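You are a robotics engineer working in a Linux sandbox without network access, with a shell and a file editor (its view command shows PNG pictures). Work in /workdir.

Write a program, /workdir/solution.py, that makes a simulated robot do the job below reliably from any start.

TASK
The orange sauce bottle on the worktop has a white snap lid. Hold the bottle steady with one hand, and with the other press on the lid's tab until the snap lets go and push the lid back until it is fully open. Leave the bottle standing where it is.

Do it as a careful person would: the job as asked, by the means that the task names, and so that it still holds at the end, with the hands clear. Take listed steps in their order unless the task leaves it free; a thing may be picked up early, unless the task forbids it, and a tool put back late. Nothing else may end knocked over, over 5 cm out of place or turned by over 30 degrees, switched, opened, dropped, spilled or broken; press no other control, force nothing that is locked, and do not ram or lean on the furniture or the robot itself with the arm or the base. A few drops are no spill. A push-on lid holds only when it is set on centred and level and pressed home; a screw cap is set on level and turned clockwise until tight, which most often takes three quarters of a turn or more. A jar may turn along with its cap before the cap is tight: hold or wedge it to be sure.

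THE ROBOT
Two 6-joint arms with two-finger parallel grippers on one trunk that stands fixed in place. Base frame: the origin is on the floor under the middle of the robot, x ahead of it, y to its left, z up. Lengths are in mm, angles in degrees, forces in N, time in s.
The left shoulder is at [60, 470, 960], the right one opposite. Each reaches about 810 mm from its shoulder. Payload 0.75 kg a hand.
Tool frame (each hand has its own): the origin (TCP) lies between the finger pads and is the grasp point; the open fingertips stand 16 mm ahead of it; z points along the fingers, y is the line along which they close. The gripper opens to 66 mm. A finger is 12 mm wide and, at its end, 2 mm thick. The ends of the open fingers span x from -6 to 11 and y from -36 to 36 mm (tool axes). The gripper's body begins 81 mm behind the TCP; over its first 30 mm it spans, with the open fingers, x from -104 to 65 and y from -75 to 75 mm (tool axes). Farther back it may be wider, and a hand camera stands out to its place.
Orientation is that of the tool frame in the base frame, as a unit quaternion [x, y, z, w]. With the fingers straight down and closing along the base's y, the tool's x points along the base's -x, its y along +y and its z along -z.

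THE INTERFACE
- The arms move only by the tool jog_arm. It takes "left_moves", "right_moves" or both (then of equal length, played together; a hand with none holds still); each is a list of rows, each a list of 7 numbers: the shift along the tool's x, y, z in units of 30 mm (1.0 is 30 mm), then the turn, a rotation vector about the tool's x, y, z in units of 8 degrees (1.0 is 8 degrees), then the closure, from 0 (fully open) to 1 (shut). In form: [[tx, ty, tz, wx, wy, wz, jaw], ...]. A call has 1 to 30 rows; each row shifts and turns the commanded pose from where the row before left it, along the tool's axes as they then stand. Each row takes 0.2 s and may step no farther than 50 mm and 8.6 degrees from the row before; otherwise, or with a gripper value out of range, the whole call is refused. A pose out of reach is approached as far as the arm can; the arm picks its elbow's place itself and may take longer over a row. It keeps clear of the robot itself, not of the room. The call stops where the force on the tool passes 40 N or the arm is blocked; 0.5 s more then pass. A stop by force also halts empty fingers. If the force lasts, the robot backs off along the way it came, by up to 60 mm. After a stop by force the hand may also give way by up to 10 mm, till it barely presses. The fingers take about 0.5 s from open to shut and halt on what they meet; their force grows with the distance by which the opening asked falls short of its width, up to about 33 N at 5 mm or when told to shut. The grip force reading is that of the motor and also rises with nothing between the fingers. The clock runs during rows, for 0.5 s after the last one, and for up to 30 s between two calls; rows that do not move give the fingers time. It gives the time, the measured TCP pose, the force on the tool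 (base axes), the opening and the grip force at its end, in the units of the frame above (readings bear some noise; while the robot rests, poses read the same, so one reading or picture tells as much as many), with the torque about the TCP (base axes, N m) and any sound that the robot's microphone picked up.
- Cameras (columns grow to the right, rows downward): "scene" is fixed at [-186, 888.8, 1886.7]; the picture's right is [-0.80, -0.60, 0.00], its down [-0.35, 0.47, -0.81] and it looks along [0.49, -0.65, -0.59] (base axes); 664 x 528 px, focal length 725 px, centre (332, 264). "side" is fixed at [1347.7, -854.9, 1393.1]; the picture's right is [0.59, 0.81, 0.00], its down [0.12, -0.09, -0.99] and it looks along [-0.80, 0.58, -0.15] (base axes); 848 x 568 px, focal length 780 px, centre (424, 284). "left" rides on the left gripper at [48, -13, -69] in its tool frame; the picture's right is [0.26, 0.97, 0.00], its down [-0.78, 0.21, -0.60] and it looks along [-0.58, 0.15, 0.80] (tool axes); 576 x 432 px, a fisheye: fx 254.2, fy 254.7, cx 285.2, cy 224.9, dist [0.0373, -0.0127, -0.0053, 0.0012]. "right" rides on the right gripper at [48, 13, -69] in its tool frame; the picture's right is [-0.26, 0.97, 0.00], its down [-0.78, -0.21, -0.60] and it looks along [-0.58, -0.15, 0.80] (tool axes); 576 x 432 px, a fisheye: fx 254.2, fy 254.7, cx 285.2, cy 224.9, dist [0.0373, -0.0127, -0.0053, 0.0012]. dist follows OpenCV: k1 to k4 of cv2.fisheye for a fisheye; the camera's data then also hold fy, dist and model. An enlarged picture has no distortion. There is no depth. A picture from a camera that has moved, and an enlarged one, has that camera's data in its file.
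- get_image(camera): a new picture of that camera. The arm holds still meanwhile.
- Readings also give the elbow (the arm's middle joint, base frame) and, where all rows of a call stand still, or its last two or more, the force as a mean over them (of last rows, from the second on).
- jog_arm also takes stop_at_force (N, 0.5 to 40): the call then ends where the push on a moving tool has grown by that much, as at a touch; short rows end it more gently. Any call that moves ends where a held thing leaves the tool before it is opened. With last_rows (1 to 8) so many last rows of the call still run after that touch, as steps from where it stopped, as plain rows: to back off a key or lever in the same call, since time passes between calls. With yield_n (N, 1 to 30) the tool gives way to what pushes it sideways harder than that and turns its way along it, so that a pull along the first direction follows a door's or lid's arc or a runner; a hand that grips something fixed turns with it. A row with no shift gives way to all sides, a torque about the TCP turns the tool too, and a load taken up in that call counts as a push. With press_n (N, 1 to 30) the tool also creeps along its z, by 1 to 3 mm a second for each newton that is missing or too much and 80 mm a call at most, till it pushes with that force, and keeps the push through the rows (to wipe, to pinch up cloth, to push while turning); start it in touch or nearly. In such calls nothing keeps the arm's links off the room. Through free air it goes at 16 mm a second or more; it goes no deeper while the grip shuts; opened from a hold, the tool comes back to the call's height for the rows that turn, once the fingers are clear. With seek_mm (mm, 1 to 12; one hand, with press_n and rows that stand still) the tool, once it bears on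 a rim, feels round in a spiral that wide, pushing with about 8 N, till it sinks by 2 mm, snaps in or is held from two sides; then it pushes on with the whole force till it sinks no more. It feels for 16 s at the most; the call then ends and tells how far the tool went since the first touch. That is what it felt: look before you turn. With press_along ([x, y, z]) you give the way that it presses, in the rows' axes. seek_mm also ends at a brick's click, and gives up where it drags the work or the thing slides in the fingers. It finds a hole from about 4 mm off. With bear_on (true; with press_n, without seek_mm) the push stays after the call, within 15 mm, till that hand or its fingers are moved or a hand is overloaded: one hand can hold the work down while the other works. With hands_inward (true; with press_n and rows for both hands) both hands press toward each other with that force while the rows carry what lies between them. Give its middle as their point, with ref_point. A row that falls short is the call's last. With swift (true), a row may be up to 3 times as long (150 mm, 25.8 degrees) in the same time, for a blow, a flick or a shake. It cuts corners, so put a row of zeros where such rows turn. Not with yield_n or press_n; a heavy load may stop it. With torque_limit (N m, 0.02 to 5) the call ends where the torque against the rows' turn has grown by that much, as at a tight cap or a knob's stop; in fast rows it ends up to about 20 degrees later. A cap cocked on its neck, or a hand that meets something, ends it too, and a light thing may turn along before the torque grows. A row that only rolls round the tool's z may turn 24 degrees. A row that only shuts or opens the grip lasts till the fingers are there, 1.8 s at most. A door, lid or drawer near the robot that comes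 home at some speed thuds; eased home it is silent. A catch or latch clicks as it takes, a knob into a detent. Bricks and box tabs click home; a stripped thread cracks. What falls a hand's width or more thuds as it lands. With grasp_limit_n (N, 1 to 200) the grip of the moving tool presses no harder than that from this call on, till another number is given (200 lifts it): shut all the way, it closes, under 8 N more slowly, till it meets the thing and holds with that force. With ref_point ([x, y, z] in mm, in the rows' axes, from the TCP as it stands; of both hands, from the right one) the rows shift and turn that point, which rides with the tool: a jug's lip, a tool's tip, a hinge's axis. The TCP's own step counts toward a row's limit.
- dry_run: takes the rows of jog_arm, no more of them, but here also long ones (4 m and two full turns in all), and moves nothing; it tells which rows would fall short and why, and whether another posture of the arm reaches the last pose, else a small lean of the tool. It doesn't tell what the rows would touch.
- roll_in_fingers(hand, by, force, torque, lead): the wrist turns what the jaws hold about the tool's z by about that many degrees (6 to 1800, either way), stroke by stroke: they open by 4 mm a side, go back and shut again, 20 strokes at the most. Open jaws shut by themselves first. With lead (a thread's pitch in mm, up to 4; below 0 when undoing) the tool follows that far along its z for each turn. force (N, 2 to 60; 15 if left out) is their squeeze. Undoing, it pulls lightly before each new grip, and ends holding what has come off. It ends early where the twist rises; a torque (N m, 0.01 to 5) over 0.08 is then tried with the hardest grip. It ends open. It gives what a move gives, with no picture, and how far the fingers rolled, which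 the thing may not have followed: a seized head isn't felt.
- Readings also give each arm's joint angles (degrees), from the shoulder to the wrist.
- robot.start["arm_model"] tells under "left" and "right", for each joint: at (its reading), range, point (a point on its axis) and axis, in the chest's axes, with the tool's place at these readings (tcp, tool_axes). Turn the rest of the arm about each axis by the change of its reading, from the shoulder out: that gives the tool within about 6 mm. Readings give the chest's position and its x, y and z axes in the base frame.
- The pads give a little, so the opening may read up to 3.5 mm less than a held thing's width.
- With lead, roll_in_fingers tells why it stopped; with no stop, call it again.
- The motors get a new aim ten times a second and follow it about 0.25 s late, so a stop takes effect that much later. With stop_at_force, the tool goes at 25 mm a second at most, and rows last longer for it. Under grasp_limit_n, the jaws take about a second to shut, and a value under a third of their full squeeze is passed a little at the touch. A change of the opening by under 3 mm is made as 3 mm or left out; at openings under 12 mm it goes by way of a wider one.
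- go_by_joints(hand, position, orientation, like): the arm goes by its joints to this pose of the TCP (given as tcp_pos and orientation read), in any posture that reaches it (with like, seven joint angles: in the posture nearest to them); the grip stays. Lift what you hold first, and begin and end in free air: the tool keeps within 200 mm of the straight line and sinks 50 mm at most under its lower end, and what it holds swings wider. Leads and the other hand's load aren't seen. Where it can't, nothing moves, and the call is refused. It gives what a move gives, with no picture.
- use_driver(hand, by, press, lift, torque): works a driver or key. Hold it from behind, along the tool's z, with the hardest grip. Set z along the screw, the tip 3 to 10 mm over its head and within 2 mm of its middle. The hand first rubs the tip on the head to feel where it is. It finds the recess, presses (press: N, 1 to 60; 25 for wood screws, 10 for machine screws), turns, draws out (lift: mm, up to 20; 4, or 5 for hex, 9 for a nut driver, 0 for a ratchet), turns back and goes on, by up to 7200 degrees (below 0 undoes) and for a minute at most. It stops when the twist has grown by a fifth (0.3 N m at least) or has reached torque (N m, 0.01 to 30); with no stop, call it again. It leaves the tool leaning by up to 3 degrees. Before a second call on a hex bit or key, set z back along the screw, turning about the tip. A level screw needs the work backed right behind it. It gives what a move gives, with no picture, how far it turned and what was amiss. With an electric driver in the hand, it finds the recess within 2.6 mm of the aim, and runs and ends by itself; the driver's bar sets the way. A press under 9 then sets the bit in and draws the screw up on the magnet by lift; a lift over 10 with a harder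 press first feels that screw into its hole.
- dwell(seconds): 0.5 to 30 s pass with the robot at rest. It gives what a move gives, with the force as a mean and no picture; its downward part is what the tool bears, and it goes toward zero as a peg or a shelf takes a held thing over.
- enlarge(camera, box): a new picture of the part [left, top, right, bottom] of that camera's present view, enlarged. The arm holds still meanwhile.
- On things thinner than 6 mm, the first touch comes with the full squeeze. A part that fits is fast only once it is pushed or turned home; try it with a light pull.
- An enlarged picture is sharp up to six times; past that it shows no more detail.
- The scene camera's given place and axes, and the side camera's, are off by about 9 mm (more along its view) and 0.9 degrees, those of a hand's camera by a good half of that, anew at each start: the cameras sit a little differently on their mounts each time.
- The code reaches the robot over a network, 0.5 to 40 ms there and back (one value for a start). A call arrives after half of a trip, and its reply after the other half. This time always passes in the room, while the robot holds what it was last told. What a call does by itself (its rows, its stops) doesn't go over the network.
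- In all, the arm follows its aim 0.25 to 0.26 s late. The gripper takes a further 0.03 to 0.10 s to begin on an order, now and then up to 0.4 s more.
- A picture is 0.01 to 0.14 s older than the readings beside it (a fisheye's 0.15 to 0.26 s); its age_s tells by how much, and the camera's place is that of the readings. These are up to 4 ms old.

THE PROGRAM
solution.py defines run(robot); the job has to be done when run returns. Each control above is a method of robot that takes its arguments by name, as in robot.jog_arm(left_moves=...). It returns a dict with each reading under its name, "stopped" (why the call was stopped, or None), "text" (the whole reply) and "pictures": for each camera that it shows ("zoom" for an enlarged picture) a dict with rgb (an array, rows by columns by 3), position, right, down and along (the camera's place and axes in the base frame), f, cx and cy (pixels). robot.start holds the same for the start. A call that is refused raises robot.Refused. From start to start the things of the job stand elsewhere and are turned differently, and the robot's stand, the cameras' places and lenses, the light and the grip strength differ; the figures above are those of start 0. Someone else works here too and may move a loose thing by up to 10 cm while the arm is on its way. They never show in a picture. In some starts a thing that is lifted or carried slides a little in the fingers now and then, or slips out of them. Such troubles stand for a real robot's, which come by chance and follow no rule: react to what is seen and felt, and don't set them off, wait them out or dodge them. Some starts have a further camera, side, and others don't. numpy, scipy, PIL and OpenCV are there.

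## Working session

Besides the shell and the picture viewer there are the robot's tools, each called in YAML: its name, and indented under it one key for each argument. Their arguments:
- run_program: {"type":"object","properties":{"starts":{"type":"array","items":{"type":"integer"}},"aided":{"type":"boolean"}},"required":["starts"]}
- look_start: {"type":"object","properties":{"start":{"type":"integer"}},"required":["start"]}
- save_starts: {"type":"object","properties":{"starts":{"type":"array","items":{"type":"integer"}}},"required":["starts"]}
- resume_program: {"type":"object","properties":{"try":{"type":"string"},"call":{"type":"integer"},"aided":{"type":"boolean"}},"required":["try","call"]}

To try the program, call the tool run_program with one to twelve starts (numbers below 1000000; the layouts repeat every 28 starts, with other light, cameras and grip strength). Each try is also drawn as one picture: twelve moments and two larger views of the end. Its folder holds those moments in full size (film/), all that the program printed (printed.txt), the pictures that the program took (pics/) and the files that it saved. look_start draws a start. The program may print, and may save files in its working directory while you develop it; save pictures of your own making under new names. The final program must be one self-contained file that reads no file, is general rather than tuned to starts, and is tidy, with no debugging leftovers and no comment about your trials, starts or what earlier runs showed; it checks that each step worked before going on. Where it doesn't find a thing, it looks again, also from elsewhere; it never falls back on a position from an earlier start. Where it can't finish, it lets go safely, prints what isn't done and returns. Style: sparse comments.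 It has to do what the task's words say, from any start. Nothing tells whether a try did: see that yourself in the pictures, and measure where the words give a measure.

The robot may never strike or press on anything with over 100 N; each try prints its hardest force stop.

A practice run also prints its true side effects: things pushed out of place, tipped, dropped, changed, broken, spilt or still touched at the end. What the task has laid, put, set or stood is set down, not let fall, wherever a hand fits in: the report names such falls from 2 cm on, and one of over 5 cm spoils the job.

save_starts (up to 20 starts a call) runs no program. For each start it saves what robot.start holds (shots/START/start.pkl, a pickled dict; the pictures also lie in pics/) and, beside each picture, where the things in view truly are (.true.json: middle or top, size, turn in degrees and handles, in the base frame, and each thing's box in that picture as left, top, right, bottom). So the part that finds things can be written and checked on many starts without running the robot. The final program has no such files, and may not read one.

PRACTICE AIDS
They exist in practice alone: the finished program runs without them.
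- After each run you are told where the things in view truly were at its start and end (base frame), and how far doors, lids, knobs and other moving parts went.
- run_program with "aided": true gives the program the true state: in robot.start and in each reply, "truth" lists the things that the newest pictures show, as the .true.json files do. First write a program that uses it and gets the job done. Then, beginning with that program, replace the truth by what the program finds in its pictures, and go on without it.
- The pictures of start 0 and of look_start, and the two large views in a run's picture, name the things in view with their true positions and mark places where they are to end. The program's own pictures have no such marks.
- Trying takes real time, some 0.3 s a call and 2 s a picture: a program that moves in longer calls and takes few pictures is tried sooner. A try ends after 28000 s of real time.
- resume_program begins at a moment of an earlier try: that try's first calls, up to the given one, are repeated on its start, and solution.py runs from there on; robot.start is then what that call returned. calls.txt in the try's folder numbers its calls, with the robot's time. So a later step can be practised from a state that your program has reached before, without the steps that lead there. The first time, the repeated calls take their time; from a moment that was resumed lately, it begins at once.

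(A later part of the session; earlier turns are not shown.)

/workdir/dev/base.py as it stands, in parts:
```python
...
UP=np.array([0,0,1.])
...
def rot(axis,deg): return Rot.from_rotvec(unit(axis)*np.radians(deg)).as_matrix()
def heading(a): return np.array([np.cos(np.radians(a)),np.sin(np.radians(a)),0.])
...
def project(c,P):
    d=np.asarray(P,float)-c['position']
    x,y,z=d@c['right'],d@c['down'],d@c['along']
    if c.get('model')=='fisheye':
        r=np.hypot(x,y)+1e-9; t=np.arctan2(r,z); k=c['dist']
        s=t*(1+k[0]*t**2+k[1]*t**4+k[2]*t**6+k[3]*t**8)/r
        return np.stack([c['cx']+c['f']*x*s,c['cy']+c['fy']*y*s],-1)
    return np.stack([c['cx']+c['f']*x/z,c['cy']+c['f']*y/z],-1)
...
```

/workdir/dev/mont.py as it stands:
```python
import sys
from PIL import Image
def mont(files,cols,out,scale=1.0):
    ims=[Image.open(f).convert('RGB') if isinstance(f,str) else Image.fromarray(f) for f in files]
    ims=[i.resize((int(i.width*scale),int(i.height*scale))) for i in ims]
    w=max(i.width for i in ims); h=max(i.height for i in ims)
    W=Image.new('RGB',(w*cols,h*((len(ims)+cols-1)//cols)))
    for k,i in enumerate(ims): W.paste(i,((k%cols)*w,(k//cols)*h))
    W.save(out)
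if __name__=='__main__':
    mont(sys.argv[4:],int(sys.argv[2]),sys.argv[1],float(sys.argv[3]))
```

View /workdir/dev/a.png

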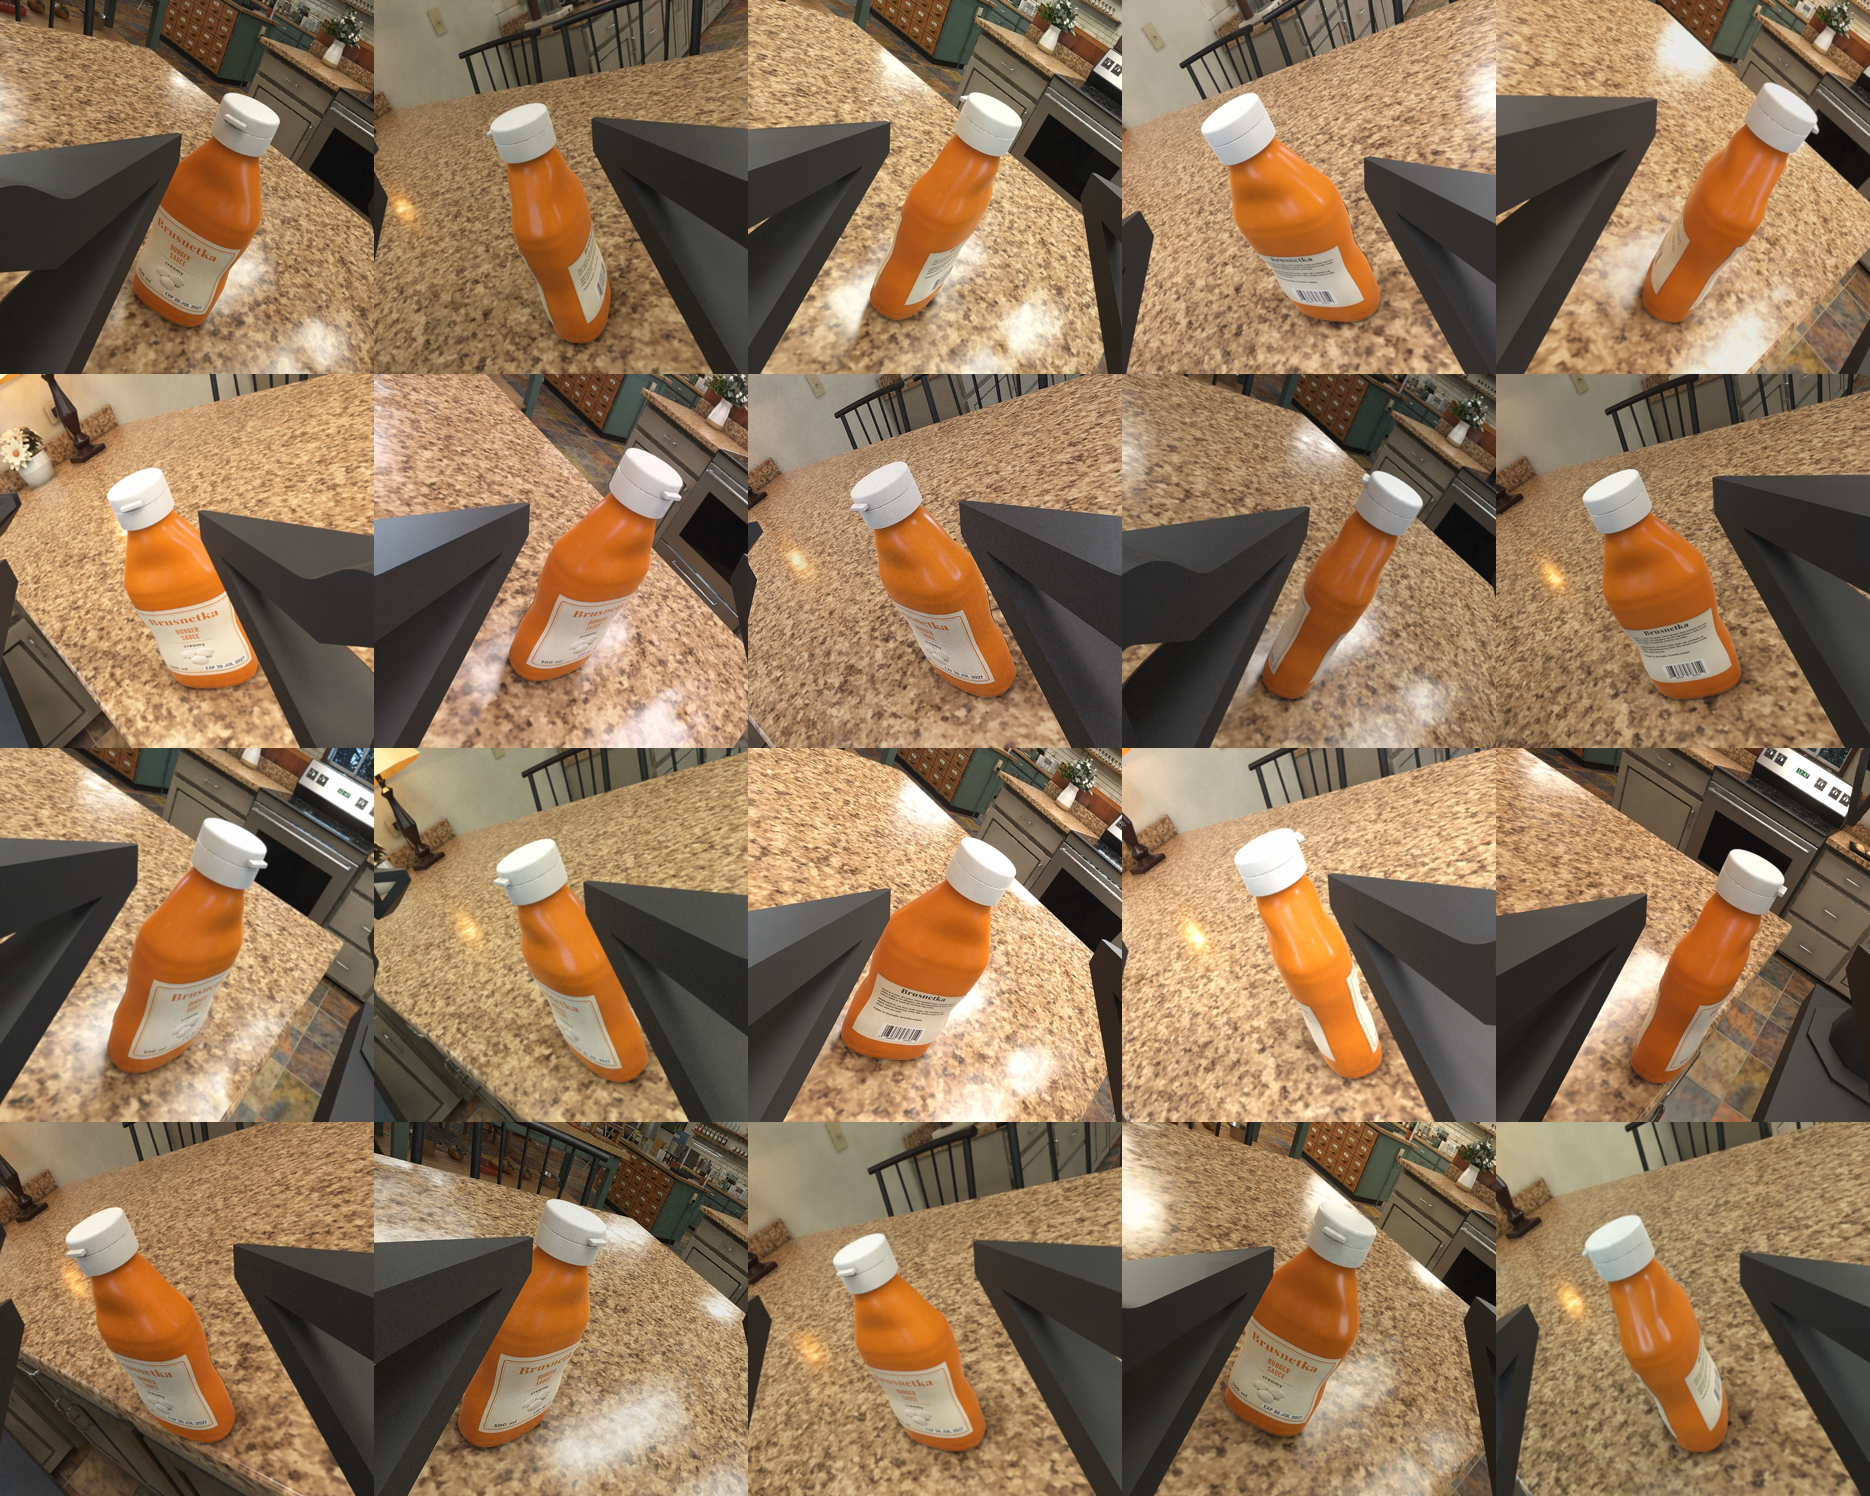

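View /workdir/dev/b.png

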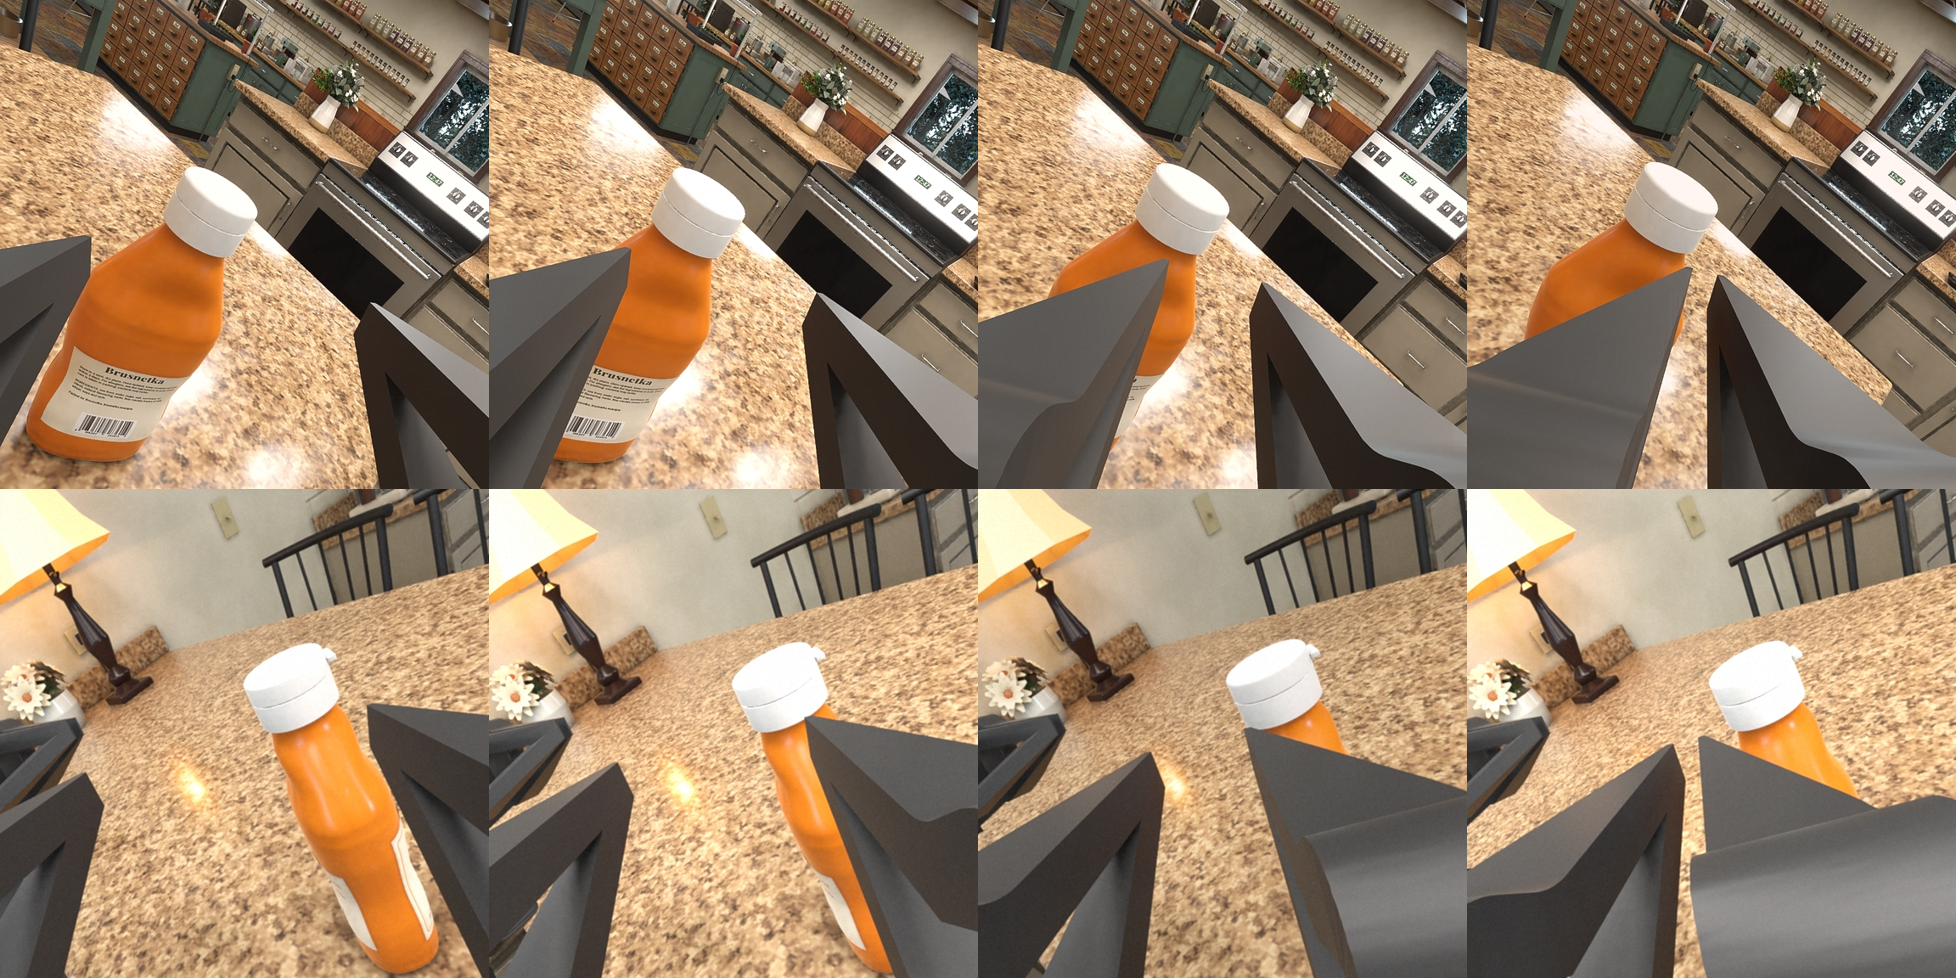

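```bash
cd /workdir && cat > dev/shape.py <<'EOF'
import sys; sys.path.insert(0,'dev')
from base import *
from scipy.optimize import least_squares
from scipy.ndimage import map_coordinates
from scipy.sparse import lil_matrix
from mont import mont
ZK=np.array([0,3,8,20,35,50,65,80,95,110,122,130,138,146,155,165,173,178,183.])
A0=np.array([35,39,41,41,41,40,39,39,40,41,41,41,39,35,30,24,19.5,18,17.5])
B0=np.array([20,24,26,26,26,25,23.5,23,24,25,26,26,25,24,22,20,18.5,18,17.5])
NZ=[0,60,125,150,183]
S0=np.r_[A0,B0,[2.8,2.8,2.8,2.4,2.0],[20.3,182,205.5,2.0]]
K=len(ZK)
def surf(S,z,ph):
    a=np.interp(z,ZK,S[:K]); b=np.interp(z,ZK,S[K:2*K]); n=np.interp(z,NZ,S[2*K:2*K+5])
    c,s=np.cos(ph),np.sin(ph); r=(np.abs(c)**n+np.abs(s)**n)**(-1/n)
    return np.stack([a*r*c,b*r*s,z+0*c],-1)
def capsurf(S,t,ph):
    r,z0,z1,e=S[-4:]
    an=np.clip(t-1,0,1)*np.pi/2
    rr=r-e*(1-np.cos(an)); z=z0+np.clip(t,0,1)*(z1-e-z0)+e*np.sin(an)
    return np.stack([rr*np.cos(ph),rr*np.sin(ph),z+0*ph],-1)
def rim(fn,ts,C,N=180):
    ph=np.arange(N+1)*2*np.pi/N
    T,PH=np.meshgrid(ts,ph,indexing='ij')
    def nv(T,PH):
        P=fn(T,PH); n=np.cross(fn(T,PH+.01)-fn(T,PH-.01),fn(T+.01,PH)-fn(T-.01,PH)); n/=np.linalg.norm(n,axis=-1,keepdims=True)
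        return P,n,((C-P)*n).sum(-1)
    P,n,g=nv(T,PH)
    i,j=np.nonzero(g[:,:-1]*g[:,1:]<0)
    t=ts[i]; p=ph[j]+g[i,j]/(g[i,j]-g[i,j+1])*2*np.pi/N
    return t,p,nv(t,p)[1],P,g,T,PH
def edges(S,cam,R,p):
    C=(cam['position']-p)@R
    pr=lambda P:project(cam,P@R.T+p)
    fb=lambda t,ph:surf(S,t,ph); fc=lambda t,ph:capsurf(S,t,ph)
    t,ph,n,P,g,T,PH=rim(fb,np.arange(1.5,181,2.5),C)
    mask=np.zeros(cam['rgb'].shape[:2],np.uint8); U=pr(P)
    for k in range(len(U)-1): cv2.fillConvexPoly(mask,cv2.convexHull(np.round(np.r_[U[k],U[k+1]]*16).astype(np.int32)),1,shift=4)
    # bottom: steepest downward crossing
    jj=np.arange(0,180,4); out=[]
    for j in jj:
        k=np.nonzero((g[:5,j]<0)&(g[1:6,j]>=0))[0]
        if len(k): out.append((T[k[0],j]+2.5*g[k[0],j]/(g[k[0],j]-g[k[0]+1,j]),PH[0,j]))
        elif g[0,j]>0: out.append((0.0,PH[0,j]))
    if out:
        tb,pb=np.array(out).T; tg=fb(tb,pb+.01)-fb(tb,pb-.01); nb=np.cross(fb(tb,pb)-C,tg); nb/=np.linalg.norm(nb,axis=1,keepdims=True); nb*=np.sign(-nb[:,2:])
        t=np.r_[t,tb]; ph=np.r_[ph,pb]; n=np.r_[n,nb]
    tc,pc,nc,Pc,gc,Tc,PHc=rim(fc,np.arange(0.1,1,0.1),C)
    cm=np.zeros_like(mask); 
    tt=np.linspace(0,2,21); pp=np.arange(90)*np.pi/45; TT,PP=np.meshgrid(tt,pp,indexing='ij')
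    cv2.fillConvexPoly(cm,cv2.convexHull(np.round(pr(fc(TT,PP)).reshape(-1,2)*16).astype(np.int32)),1,shift=4)
    pa=np.arange(0,360,6)*np.pi/180; rad=np.stack([np.cos(pa),np.sin(pa),0*pa],1); tg=np.cross(UP,rad)
    front=((C-fc(0*pa,pa))*rad).sum(1)>0
    tq=np.where(front,0,1.5)
    for _ in range(2):
        nq=np.cross(fc(tq,pa)-C,tg); nq/=np.linalg.norm(nq,axis=1,keepdims=True); nq*=np.sign(nq[:,2:])*np.where(front,-1,1)[:,None]
        tq=np.where(front,0,1+np.arctan2(nq[:,2],(nq*rad).sum(1))/(np.pi/2))
    P=np.r_[fb(t,ph),fc(tc,pc),fc(tq,pa)]; N=np.r_[n,nc,nq]; kind=np.r_[0*t,0*tc+1,0*pa+1].astype(int)
    u=pr(P); d=pr(P+.2*N)-u; d/=np.linalg.norm(d,axis=1,keepdims=True)
    o=np.round(u+2.5*d).astype(int); H,W=mask.shape
    ok=(o[:,0]>5)&(o[:,0]<W-5)&(o[:,1]>5)&(o[:,1]<H-5); o=np.clip(o,0,[W-1,H-1])
    ok&=(kind==1)|((mask|cm)[o[:,1],o[:,0]]==0)
    return np.r_[t,tc,tq][ok],np.r_[ph,pc,pa][ok],kind[ok],u[ok],d[ok]
def feats(rgb):
    f=rgb.astype(np.float32)+4
    return np.clip((0.45-f[...,2]/f[...,0])/0.27,0,1)*np.clip((f[...,0]-40)/40,0,1), f[...,2]/np.percentile(f[...,2],99.5)
def search(F,u,d,L,w):
    s=np.arange(-L-w,L+w+.01,.5); tg=d[:,::-1]*[1,-1]
    pr=0
    for k in (-1.5,0,1.5):
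        q=u[:,None]+d[:,None]*s[None,:,None]+k*tg[:,None]
        pr=pr+map_coordinates(F,[q[...,1]-.5,q[...,0]-.5],order=1,mode='nearest')/3
    m=int(2*w); ker=np.r_[np.linspace(.3,1,m),0,-np.linspace(1,.3,m)]; ker/=ker[:m].sum()
    resp=np.lib.stride_tricks.sliding_window_view(pr,2*m+1,axis=1)@ker
    k=np.clip(resp.argmax(1),1,resp.shape[1]-2); i=np.arange(len(u))
    a,b,c=resp[i,k-1],resp[i,k],resp[i,k+1]
    return -L+.5*(k+np.clip(.5*(a-c)/np.minimum(a-2*b+c,-1e-6),-1,1)),b,pr[i,np.maximum(k+m-int(m*.8),0)]
def pts(S,t,ph,kind): return np.where(kind[:,None]==0,surf(S,t,ph),capsurf(S,t,ph))
def posev(v,x): 
    R=Rot.from_rotvec(np.radians(x[3:])).as_matrix()@v['R0']; return R,v['p0']+x[:3]+(v['R0']-R)@[0,0,150]
def measure(S,v,L,w):
    R,p=posev(v,v['x']); t,ph,kind,u,d=edges(S,v['cam'],R,p)
    o0,r0,_=search(v['F'][0],u,d,L,w); o1,r1,_=search(v['F'][1],u,d,L,w)
    off=np.where(kind==0,o0,o1); ok=np.where(kind==0,r0>.45,r1>.15)
    q=u+d*(off[:,None]+4); dark=map_coordinates(v['cam']['rgb'][...,0],[q[:,1],q[:,0]],order=0,mode='nearest')<100
    if v['hand']: ok&=~(dark&(kind==0))
    v['m']=(t[ok],ph[ok],kind[ok],(u+d*off[:,None])[ok],d[ok])
def res(S,v,x):
    t,ph,kind,q,d=v['m']; R,p=posev(v,x)
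    sc=np.linalg.norm(v['cam']['position']-p-[0,0,120])/v['cam']['f']
    return np.r_[((project(v['cam'],pts(S,t,ph,kind)@R.T+p)-q)*d).sum(1)*sc/0.3, x/v['sig']]
views=[]
for s in (1,2,3,5,8,9,10,13,17,23):
    L=pickle.load(open(f'runs/005_start{s}/log.pkl','rb')); b=L['b']
    for k in ('scene','side','left','right'):
        cam=L[k] if k[0]=='s' else L[k]['z']
        v=dict(cam=cam,R0=rot(UP,b['yaw']),p0=np.array([*b['centre'][:2],914.]),x=np.zeros(6),F=feats(cam['rgb']),hand=k[0]!='s',name=f'{s}{k}')
        v['sig']=np.array([20,20,20,4,4,4.]) if v['hand'] else np.array([8,8,8,.5,.5,.6])
        R,p=posev(v,v['x']); _,_,kind,u,_=edges(S0,cam,R,p)
        n,lab,st,ce=cv2.connectedComponentsWithStats(cv2.morphologyEx((v['F'][0]>.8).astype(np.uint8),cv2.MORPH_OPEN,np.ones((5,5))))
        j=1+st[1:,4].argmax(); bc=st[j,:2]+st[j,2:4]/2; uu=u[kind==0]; sh=(bc-(uu.min(0)+uu.max(0))/2)*np.linalg.norm(cam['position']-p-[0,0,120])/cam['f']
        v['x'][:3]=sh[0]*cam['right']+sh[1]*cam['down']
        views.append(v)
def fitpose(S,v,sched):
    for L,w in sched:
        measure(S,v,L,w); v['x']=least_squares(lambda x:res(S,v,x),v['x'],loss='cauchy',f_scale=max(1,L/3),max_nfev=8).x
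if __name__=='__main__':
    S=S0.copy()
    for v in views: fitpose(S,v,[(30,6),(20,5),(12,4),(8,3)])
    for it in range(7):
        for v in views: measure(S,v,8 if it<3 else 4,3 if it<3 else 2)
        nS=len(S)
        for gn in range(3):
            H=np.zeros((nS+6*len(views),)*2); G=np.zeros(len(H))
            for i,v in enumerate(views):
                X=np.r_[S,v['x']]; f=lambda X:res(X[:nS],v,X[nS:]); r=f(X)
                J=np.stack([(f(X+1e-3*e)-r)/1e-3 for e in np.eye(len(X))],1)
                w=1/(1+(r/(3 if it<3 else 1.2))**2)*.15; w[-6:]=1
                ix=np.r_[np.arange(nS),nS+6*i+np.arange(6)]
                H[np.ix_(ix,ix)]+=J.T@(J*w[:,None]); G[ix]+=J.T@(w*r)
            H[:nS,:nS]+=np.eye(nS)/4; G[:nS]+=(S-S0)/4
            dX=-np.linalg.solve(H,G); S=S+dX[:nS]
            for i,v in enumerate(views): v['x']=v['x']+dX[nS+6*i:nS+6*i+6]
        print(it,np.median(np.abs(np.concatenate([res(S,v,v['x'])[:-6] for v in views])))*.3)
    np.set_printoptions(precision=2,suppress=True,linewidth=200)
    print(ZK);print(S[:K]);print(S[K:2*K]);print(S[2*K:])
    ims=[]
    for v in views:
        if v['hand']: print(v['name'],v['x'].round(1),len(v['m'][0]),np.median(np.abs(res(S,v,v['x'])))*.3)
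        im=v['cam']['rgb'].copy(); R,p=posev(v,v['x'])
        for q in edges(S,v['cam'],R,p)[3]: cv2.circle(im,tuple(np.round((q-.5)*16).astype(int)),16,(0,0,255),-1,cv2.LINE_AA,4)
        ims.append(im)
    mont(ims[:12],4,'dev/a.png',0.6)
    pickle.dump((S,[(v['name'],v['cam'],*posev(v,v['x'])) for v in views]),open('dev/shape.pkl','wb'))
EOF
time python3 dev/shape.py
```

```text
0 0.18550030595498296
1 0.1666672878750145
2 0.16650678432275215
3 0.12298959009037298
4 0.11035553674201548
5 0.10231250154917086
6 0.10398066553847314
[  0.   3.   8.  20.  35.  50.  65.  80.  95. 110. 122. 130. 138. 146. 155. 165. 173. 178. 183.]
[33.77 38.12 40.48 40.46 40.49 40.28 37.74 40.13 40.42 40.54 40.4  40.04 37.65 33.11 28.37 23.12 18.73 16.97 17.5 ]
[17.55 23.63 26.2  23.06 21.44 19.93 18.5  17.82 18.17 23.85 26.29 25.77 24.16 20.98 19.8  20.11 18.52 16.78 17.5 ]
[  2.4    3.6    2.54   2.57   1.8   20.01 183.16 207.52   3.05]
1left [-11.6  26.2  33.1  -5.9   0.5   0.4] 31 0.1964334303504393
1right [  5.1   0.6 -19.7   2.1   5.8   1.4] 147 0.08404364614424976
2left [ 6.7 -5.7 -9.4  0.7 -0.3  0.2] 134 0.087524472215329
2right [-11.   -1.5   2.4  -1.2  -2.2  -0.9] 130 0.055792048370175824
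3left [-15.1  -7.4  11.7   2.   -4.9  -1.9] 131 0.17607885756786365
3right [ -4.8 -18.4  16.4   1.   -4.7  -1.3] 30 0.353308509727079
5left [-7.6 -7.1 12.1 -1.2 -2.5  0.5] 120 0.07697527874341549
5right [ 2.9 -6.  -5.1 -1.9 -0.7 -0.9] 132 0.08506322522323685
8left [-14.4  -4.4  -0.6   1.4   3.7  -3.1] 101 0.31678543271364334
8right [-4.3  6.8 10.1 -1.2  4.2  0.5] 42 0.23217013794877478
9left [ 6.9 14.   4.2 -0.3  1.7  2. ] 114 0.10164872091033424
9right [  8.9 -13.4 -11.1  -1.6   2.   -2.4] 105 0.07235014854939664
10left [ 8.3  1.  10.   8.5  0.6  3.9] 58 0.30260090913617727
10right [  6.5 -10.2  -3.5   0.5   1.4  -5.1] 132 0.1304796647665214
13left [-8.4 -2.  -7.3 -0.   0.6  0.3] 140 0.07753139496945317
13right [-14.2   7.1   7.7   1.4   0.1   1.7] 152 0.09803559935025138
17left [ 17.1  24.8 -11.1   0.9   2.6   2.6] 89 0.05537095225078737
17right [ -6.7  16.1 -14.2  -0.1   3.    0.4] 143 0.07646189097311806
23left [23.2  3.9  8.5  6.9 -1.7 -0. ] 20 0.26176491998827545
23right [-3.4  4.4 -3.9  1.5  0.   2.5] 143 0.09833068854041971
real	0m20.691s
user	0m20.127s
sys	0m0.537s
```

View /workdir/dev/a.png

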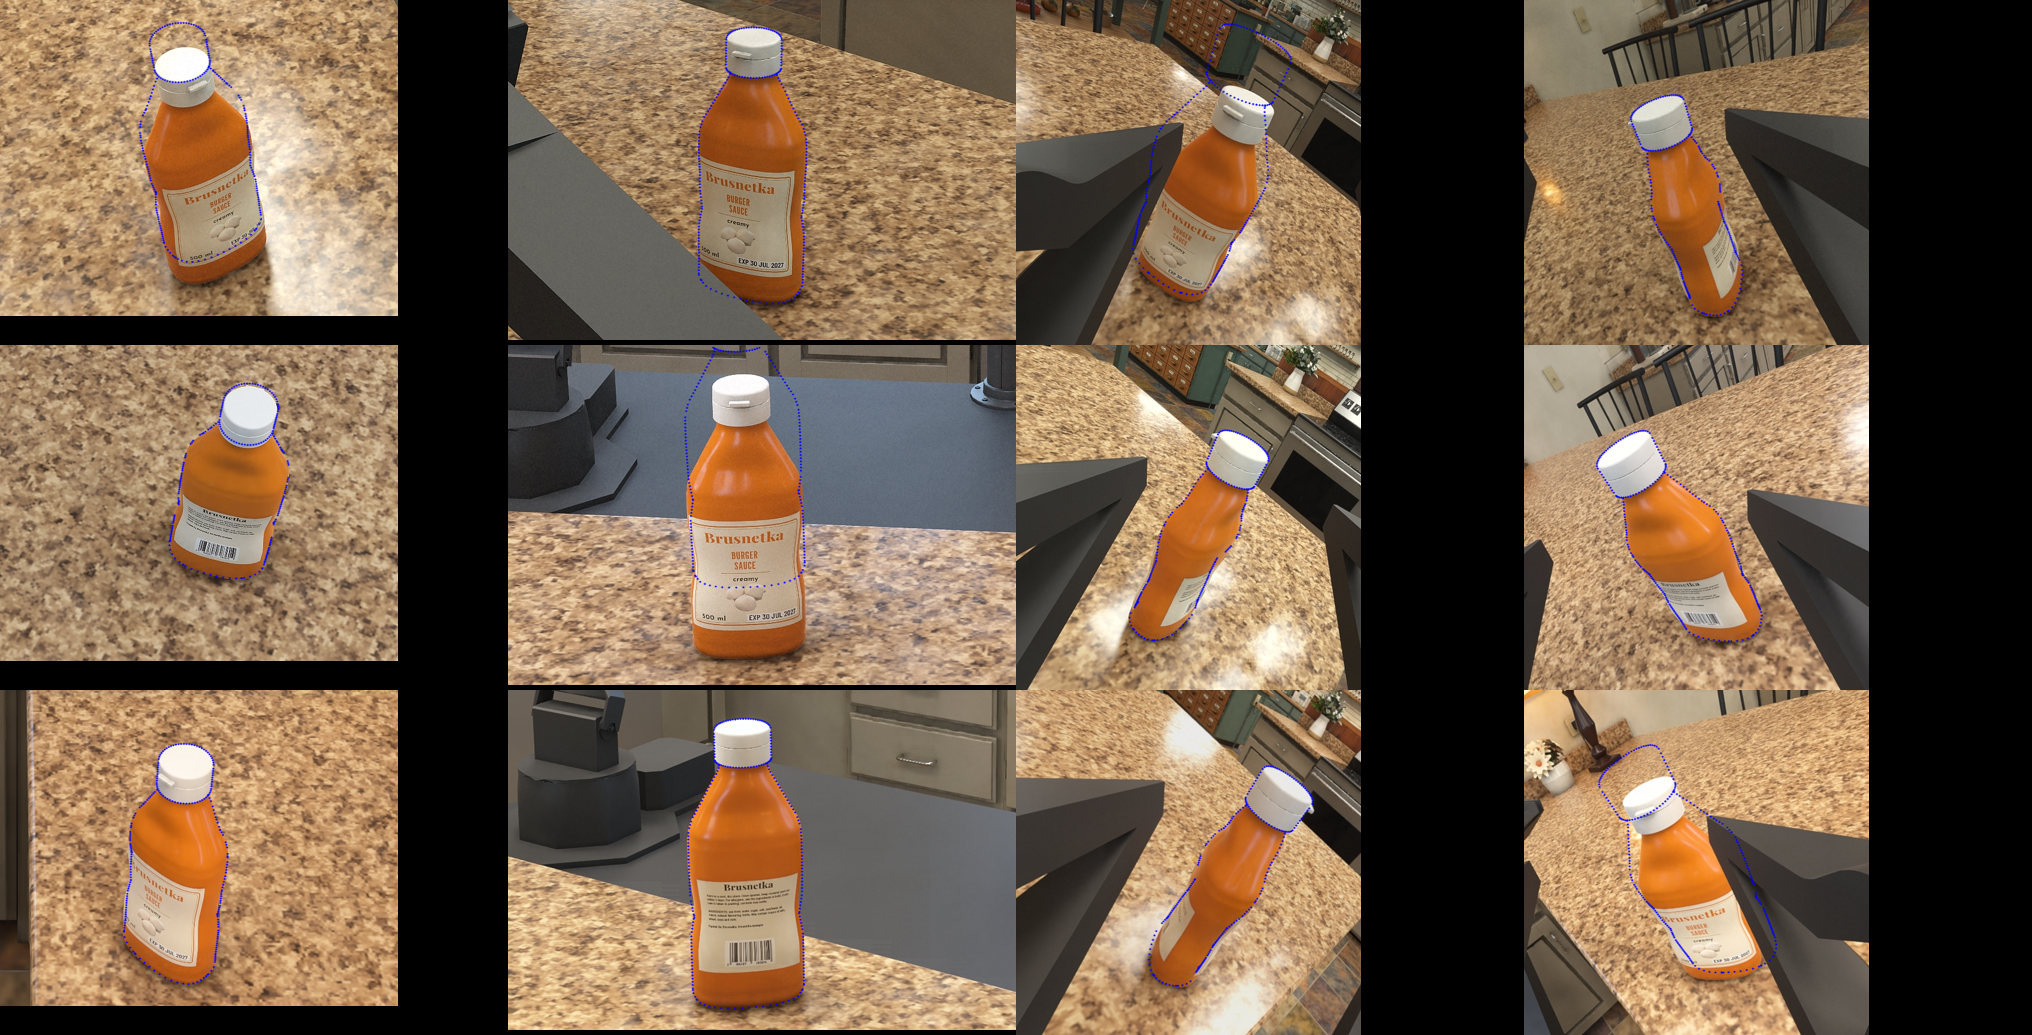

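```bash
cd /workdir && python3 - <<'EOF'
s=open('dev/shape.py').read()
s=s.replace("""        j=1+st[1:,4].argmax(); bc=st[j,:2]+st[j,2:4]/2; uu=u[kind==0]; sh=(bc-(uu.min(0)+uu.max(0))/2)*np.linalg""","""        uu=u[kind==0]; m=np.zeros(lab.shape,np.float32); cv2.fillConvexPoly(m,cv2.convexHull(uu.astype(np.int32)),1)
        ring=cv2.dilate(m,np.ones((31,31)))-m; tpl=m-1.0*ring
        Fp=cv2.copyMakeBorder(v['F'][0],150,150,150,150,cv2.BORDER_CONSTANT,value=0)
        cc=cv2.matchTemplate(Fp,tpl,cv2.TM_CCORR); sh=np.array(cv2.minMaxLoc(cc)[3])-150.
        sh=sh*np.linalg""")
s=s.replace("    ok&=(kind==1)|","    ok&=(kind==1)|~((P[:,2]>15)&(P[:,2]<112)&(np.abs(P[:,0])<35))\n    ok&=(kind==1)|")
s=s.replace("[20.3,182,205.5,2.0]","[20.,183,207,2.5]")
open('dev/shape.py','w').write(s)
EOF
python3 dev/shape.py && cat > dev/unwrap.py <<'EOF'
import sys; sys.path.insert(0,'dev')
from shape import *
S,V=pickle.load(open('dev/shape.pkl','rb'))
z=np.arange(183,0,-.25); ph=np.radians(np.arange(-180,180,.25))
Z,PH=np.meshgrid(z,ph,indexing='ij'); P=surf(S,Z,PH)
n=np.cross(surf(S,Z,PH+.01)-surf(S,Z,PH-.01),surf(S,Z+.01,PH)-surf(S,Z-.01,PH)); n/=np.linalg.norm(n,axis=-1,keepdims=True)
acc=0;ws=0
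for name,cam,R,p in V:
    if 'side' not in name: continue
    C=(cam['position']-p)@R; v=C-P; v/=np.linalg.norm(v,axis=-1,keepdims=True); w=np.clip((v*n).sum(-1),0,1)**6+1e-9
    u=(project(cam,P@R.T+p)-.5).astype(np.float32)
    acc=acc+cv2.remap(cam['rgb'],u[...,0],u[...,1],cv2.INTER_LINEAR)*w[...,None]; ws=ws+w
im=(acc/ws[...,None]).astype(np.uint8)
cv2.imwrite('dev/b.png',im[...,::-1])
o=feats(im)[0]
for a in (-120,-90,-60,60,90,120):
    k=np.nonzero(o[:,int((a+180)*4)]<.5)[0]; k=k[(z[k]<125)&(z[k]>8)]; print(a,z[k.min()],z[k.max()])
for zz in (28,40,60,80,90,100):
    row=o[int((183-zz)*4)]<.5; k=np.nonzero(row)[0]; a=np.degrees(ph[k]); 
    print(zz,[(x,round(surf(S,np.array(zz),np.radians(x))[0],1)) for x in (a[a<0].min(),a[a<0].max(),a[a>0].min() if (a>0).any() else 0,a.max())])
EOF
python3 dev/unwrap.py
```

```text
0 0.09585342070036564
1 0.08607245700782717
2 0.08540565201160581
3 0.07258230946111148
4 0.07136268120906983
5 0.07089833764223498
6 0.07074322334669376
[  0.   3.   8.  20.  35.  50.  65.  80.  95. 110. 122. 130. 138. 146. 155. 165. 173. 178. 183.]
[33.08 38.04 40.45 40.39 40.45 40.19 37.44 37.07 39.61 40.56 40.44 39.82 37.17 32.54 27.9  22.61 18.31 16.74 17.5 ]
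[17.68 23.33 26.06 25.31 25.39 24.79 23.57 23.06 24.62 25.34 25.72 25.25 23.47 20.28 19.38 19.9  18.22 16.43 17.5 ]
[  2.49   2.71   2.58   2.66   1.73  19.96 182.28 206.72   3.18]
1left [-0.1 -4.7 -5.2 -1.2  2.6  1.5] 127 0.07002473964024543
1right [  4.8   0.3 -18.7   2.    6.    0.7] 114 0.061475920212267526
2left [ 6.8 -5.5 -8.5  0.9 -0.6 -0. ] 101 0.049252522032451194
2right [-11.4  -1.7   3.3  -1.3  -2.1  -0.8] 128 0.05772660296242616
3left [-15.4  -7.9  12.5   1.7  -4.1  -2.7] 94 0.06792125025131612
3right [  7.2   3.8 -11.6  -0.3   1.8  -1.5] 118 0.0542458025712449
5left [-7.9 -6.8 13.  -1.1 -2.3  0.4] 120 0.07162414323345466
5right [ 2.6 -6.1 -4.1 -1.9 -0.6 -1.5] 108 0.05434386078441167
8left [ -6.4 -14.   -3.    1.4  -1.9  -1.7] 87 0.06814261352705038
8right [-5.8  5.4 -3.6  0.1  2.7  1.9] 138 0.06482637154183558
9left [ 6.7 14.3  5.2 -0.2  1.9  1.8] 105 0.0735370738198112
9right [  8.5 -13.7 -10.1  -1.6   2.3  -3.3] 89 0.050155436633081286
10left [ 7.1  6.6 -7.1  2.7 -3.3  0.6] 112 0.06253546775565906
10right [  6.5 -10.8  -2.5  -0.    1.1  -2.3] 111 0.07766491293714779
13left [-8.7 -1.1 -6.2  0.2  0.8 -0.6] 116 0.054831315347023686
13right [-14.4   6.8   8.6   1.3   0.3   1.9] 136 0.07709523781039325
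17left [ 16.7  25.1 -10.1   1.    2.7   2.1] 85 0.06405139684977153
17right [ -6.9  15.8 -13.3  -0.2   3.1   0.6] 143 0.07619074834391314
23left [15.2  7.3 -7.3  0.   0.4  0.6] 102 0.05877996846739859
23right [-3.8  4.  -2.9  1.3  0.3  1.6] 114 0.06672148302525938
-120 113.0 26.75
-90 113.0 26.75
-60 113.0 27.0
60 100.25 31.0
90 100.0 31.0
120 100.0 30.75
28 [(np.float64(-180.0), np.float64(-40.4)), (np.float64(-24.25), np.float64(38.6)), (np.float64(134.0), np.float64(-30.4)), (np.float64(179.75000000000003), np.float64(-40.4))]
40 [(np.float64(-180.0), np.float64(-40.4)), (np.float64(-24.25), np.float64(38.6)), (np.float64(33.5), np.float64(36.2)), (np.float64(179.75000000000003), np.float64(-40.4))]
60 [(np.float64(-180.0), np.float64(-38.4)), (np.float64(-24.75), np.float64(36.8)), (np.float64(34.0), np.float64(34.4)), (np.float64(179.75000000000003), np.float64(-38.4))]
80 [(np.float64(-180.0), np.float64(-37.1)), (np.float64(-23.25), np.float64(35.7)), (np.float64(33.0), np.float64(33.5)), (np.float64(179.75000000000003), np.float64(-37.1))]
90 [(np.float64(-180.0), np.float64(-38.8)), (np.float64(-24.25), np.float64(37.1)), (np.float64(34.0), np.float64(34.6)), (np.float64(179.75000000000003), np.float64(-38.8))]
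100 [(np.float64(-180.0), np.float64(-39.9)), (np.float64(-24.000000000000004), np.float64(38.3)), (np.float64(34.5), np.float64(35.4)), (np.float64(179.75000000000003), np.float64(-39.9))]
```

View /workdir/dev/b.png

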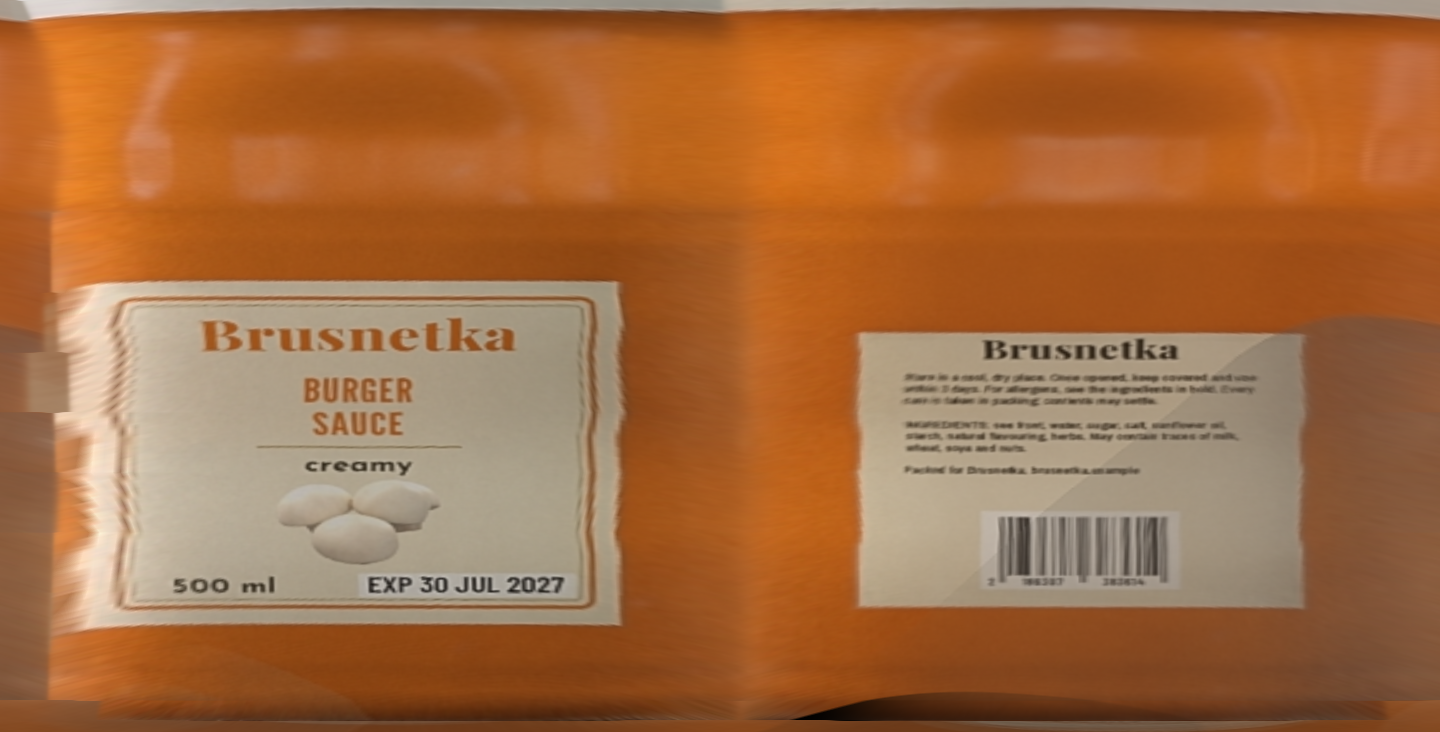

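```bash
cd /workdir && cat > dev/tab.py <<'EOF'
import sys; sys.path.insert(0,'dev')
from base import *
from mont import mont
S,V=pickle.load(open('dev/shape.pkl','rb'))
ims=[]
def box(x0,x1,y0,y1,z0,z1):
    c=np.array([[x,y,z] for x in (x0,x1) for y in (y0,y1) for z in (z0,z1)],float)
    return [(c[i],c[j]) for i in range(8) for j in range(i) if bin(i^j).count('1')==1]
for name,cam,R,p in V:
    if name not in ('2side','1side','3scene','3left','10right','5left','9right','23right','17left','13right','8left','1scene'): continue
    u=project(cam,R@[0,-5,196]+p); k=cam['f']/np.linalg.norm(cam['position']-p-[0,0,196]); sc=8/k
    M=np.array([[sc,0,240-sc*(u[0]-.5)],[0,sc,200-sc*(u[1]-.5)]])
    im=cv2.warpAffine(cam['rgb'],M,(480,400),flags=cv2.INTER_CUBIC)
    T=lambda P:np.round(((project(cam,np.asarray(P)@R.T+p)-.5)*sc+M[:,2])*16).astype(int)
    for a,b in box(-7,7,-24,-19,195.5,198.5): cv2.line(im,tuple(T(a)),tuple(T(b)),(255,0,0),1,cv2.LINE_AA,4)
    for a in np.arange(0,360,10):
        for z in (182.3,195): cv2.circle(im,tuple(T(heading(a)*20+[0,0,z])),16,(0,0,255),-1,cv2.LINE_AA,4)
    cv2.putText(im,name,(5,20),0,.6,(0,0,0)); ims.append(im)
mont(ims,4,'dev/a.png')
EOF
python3 dev/tab.py
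```

```text
(no output)
```

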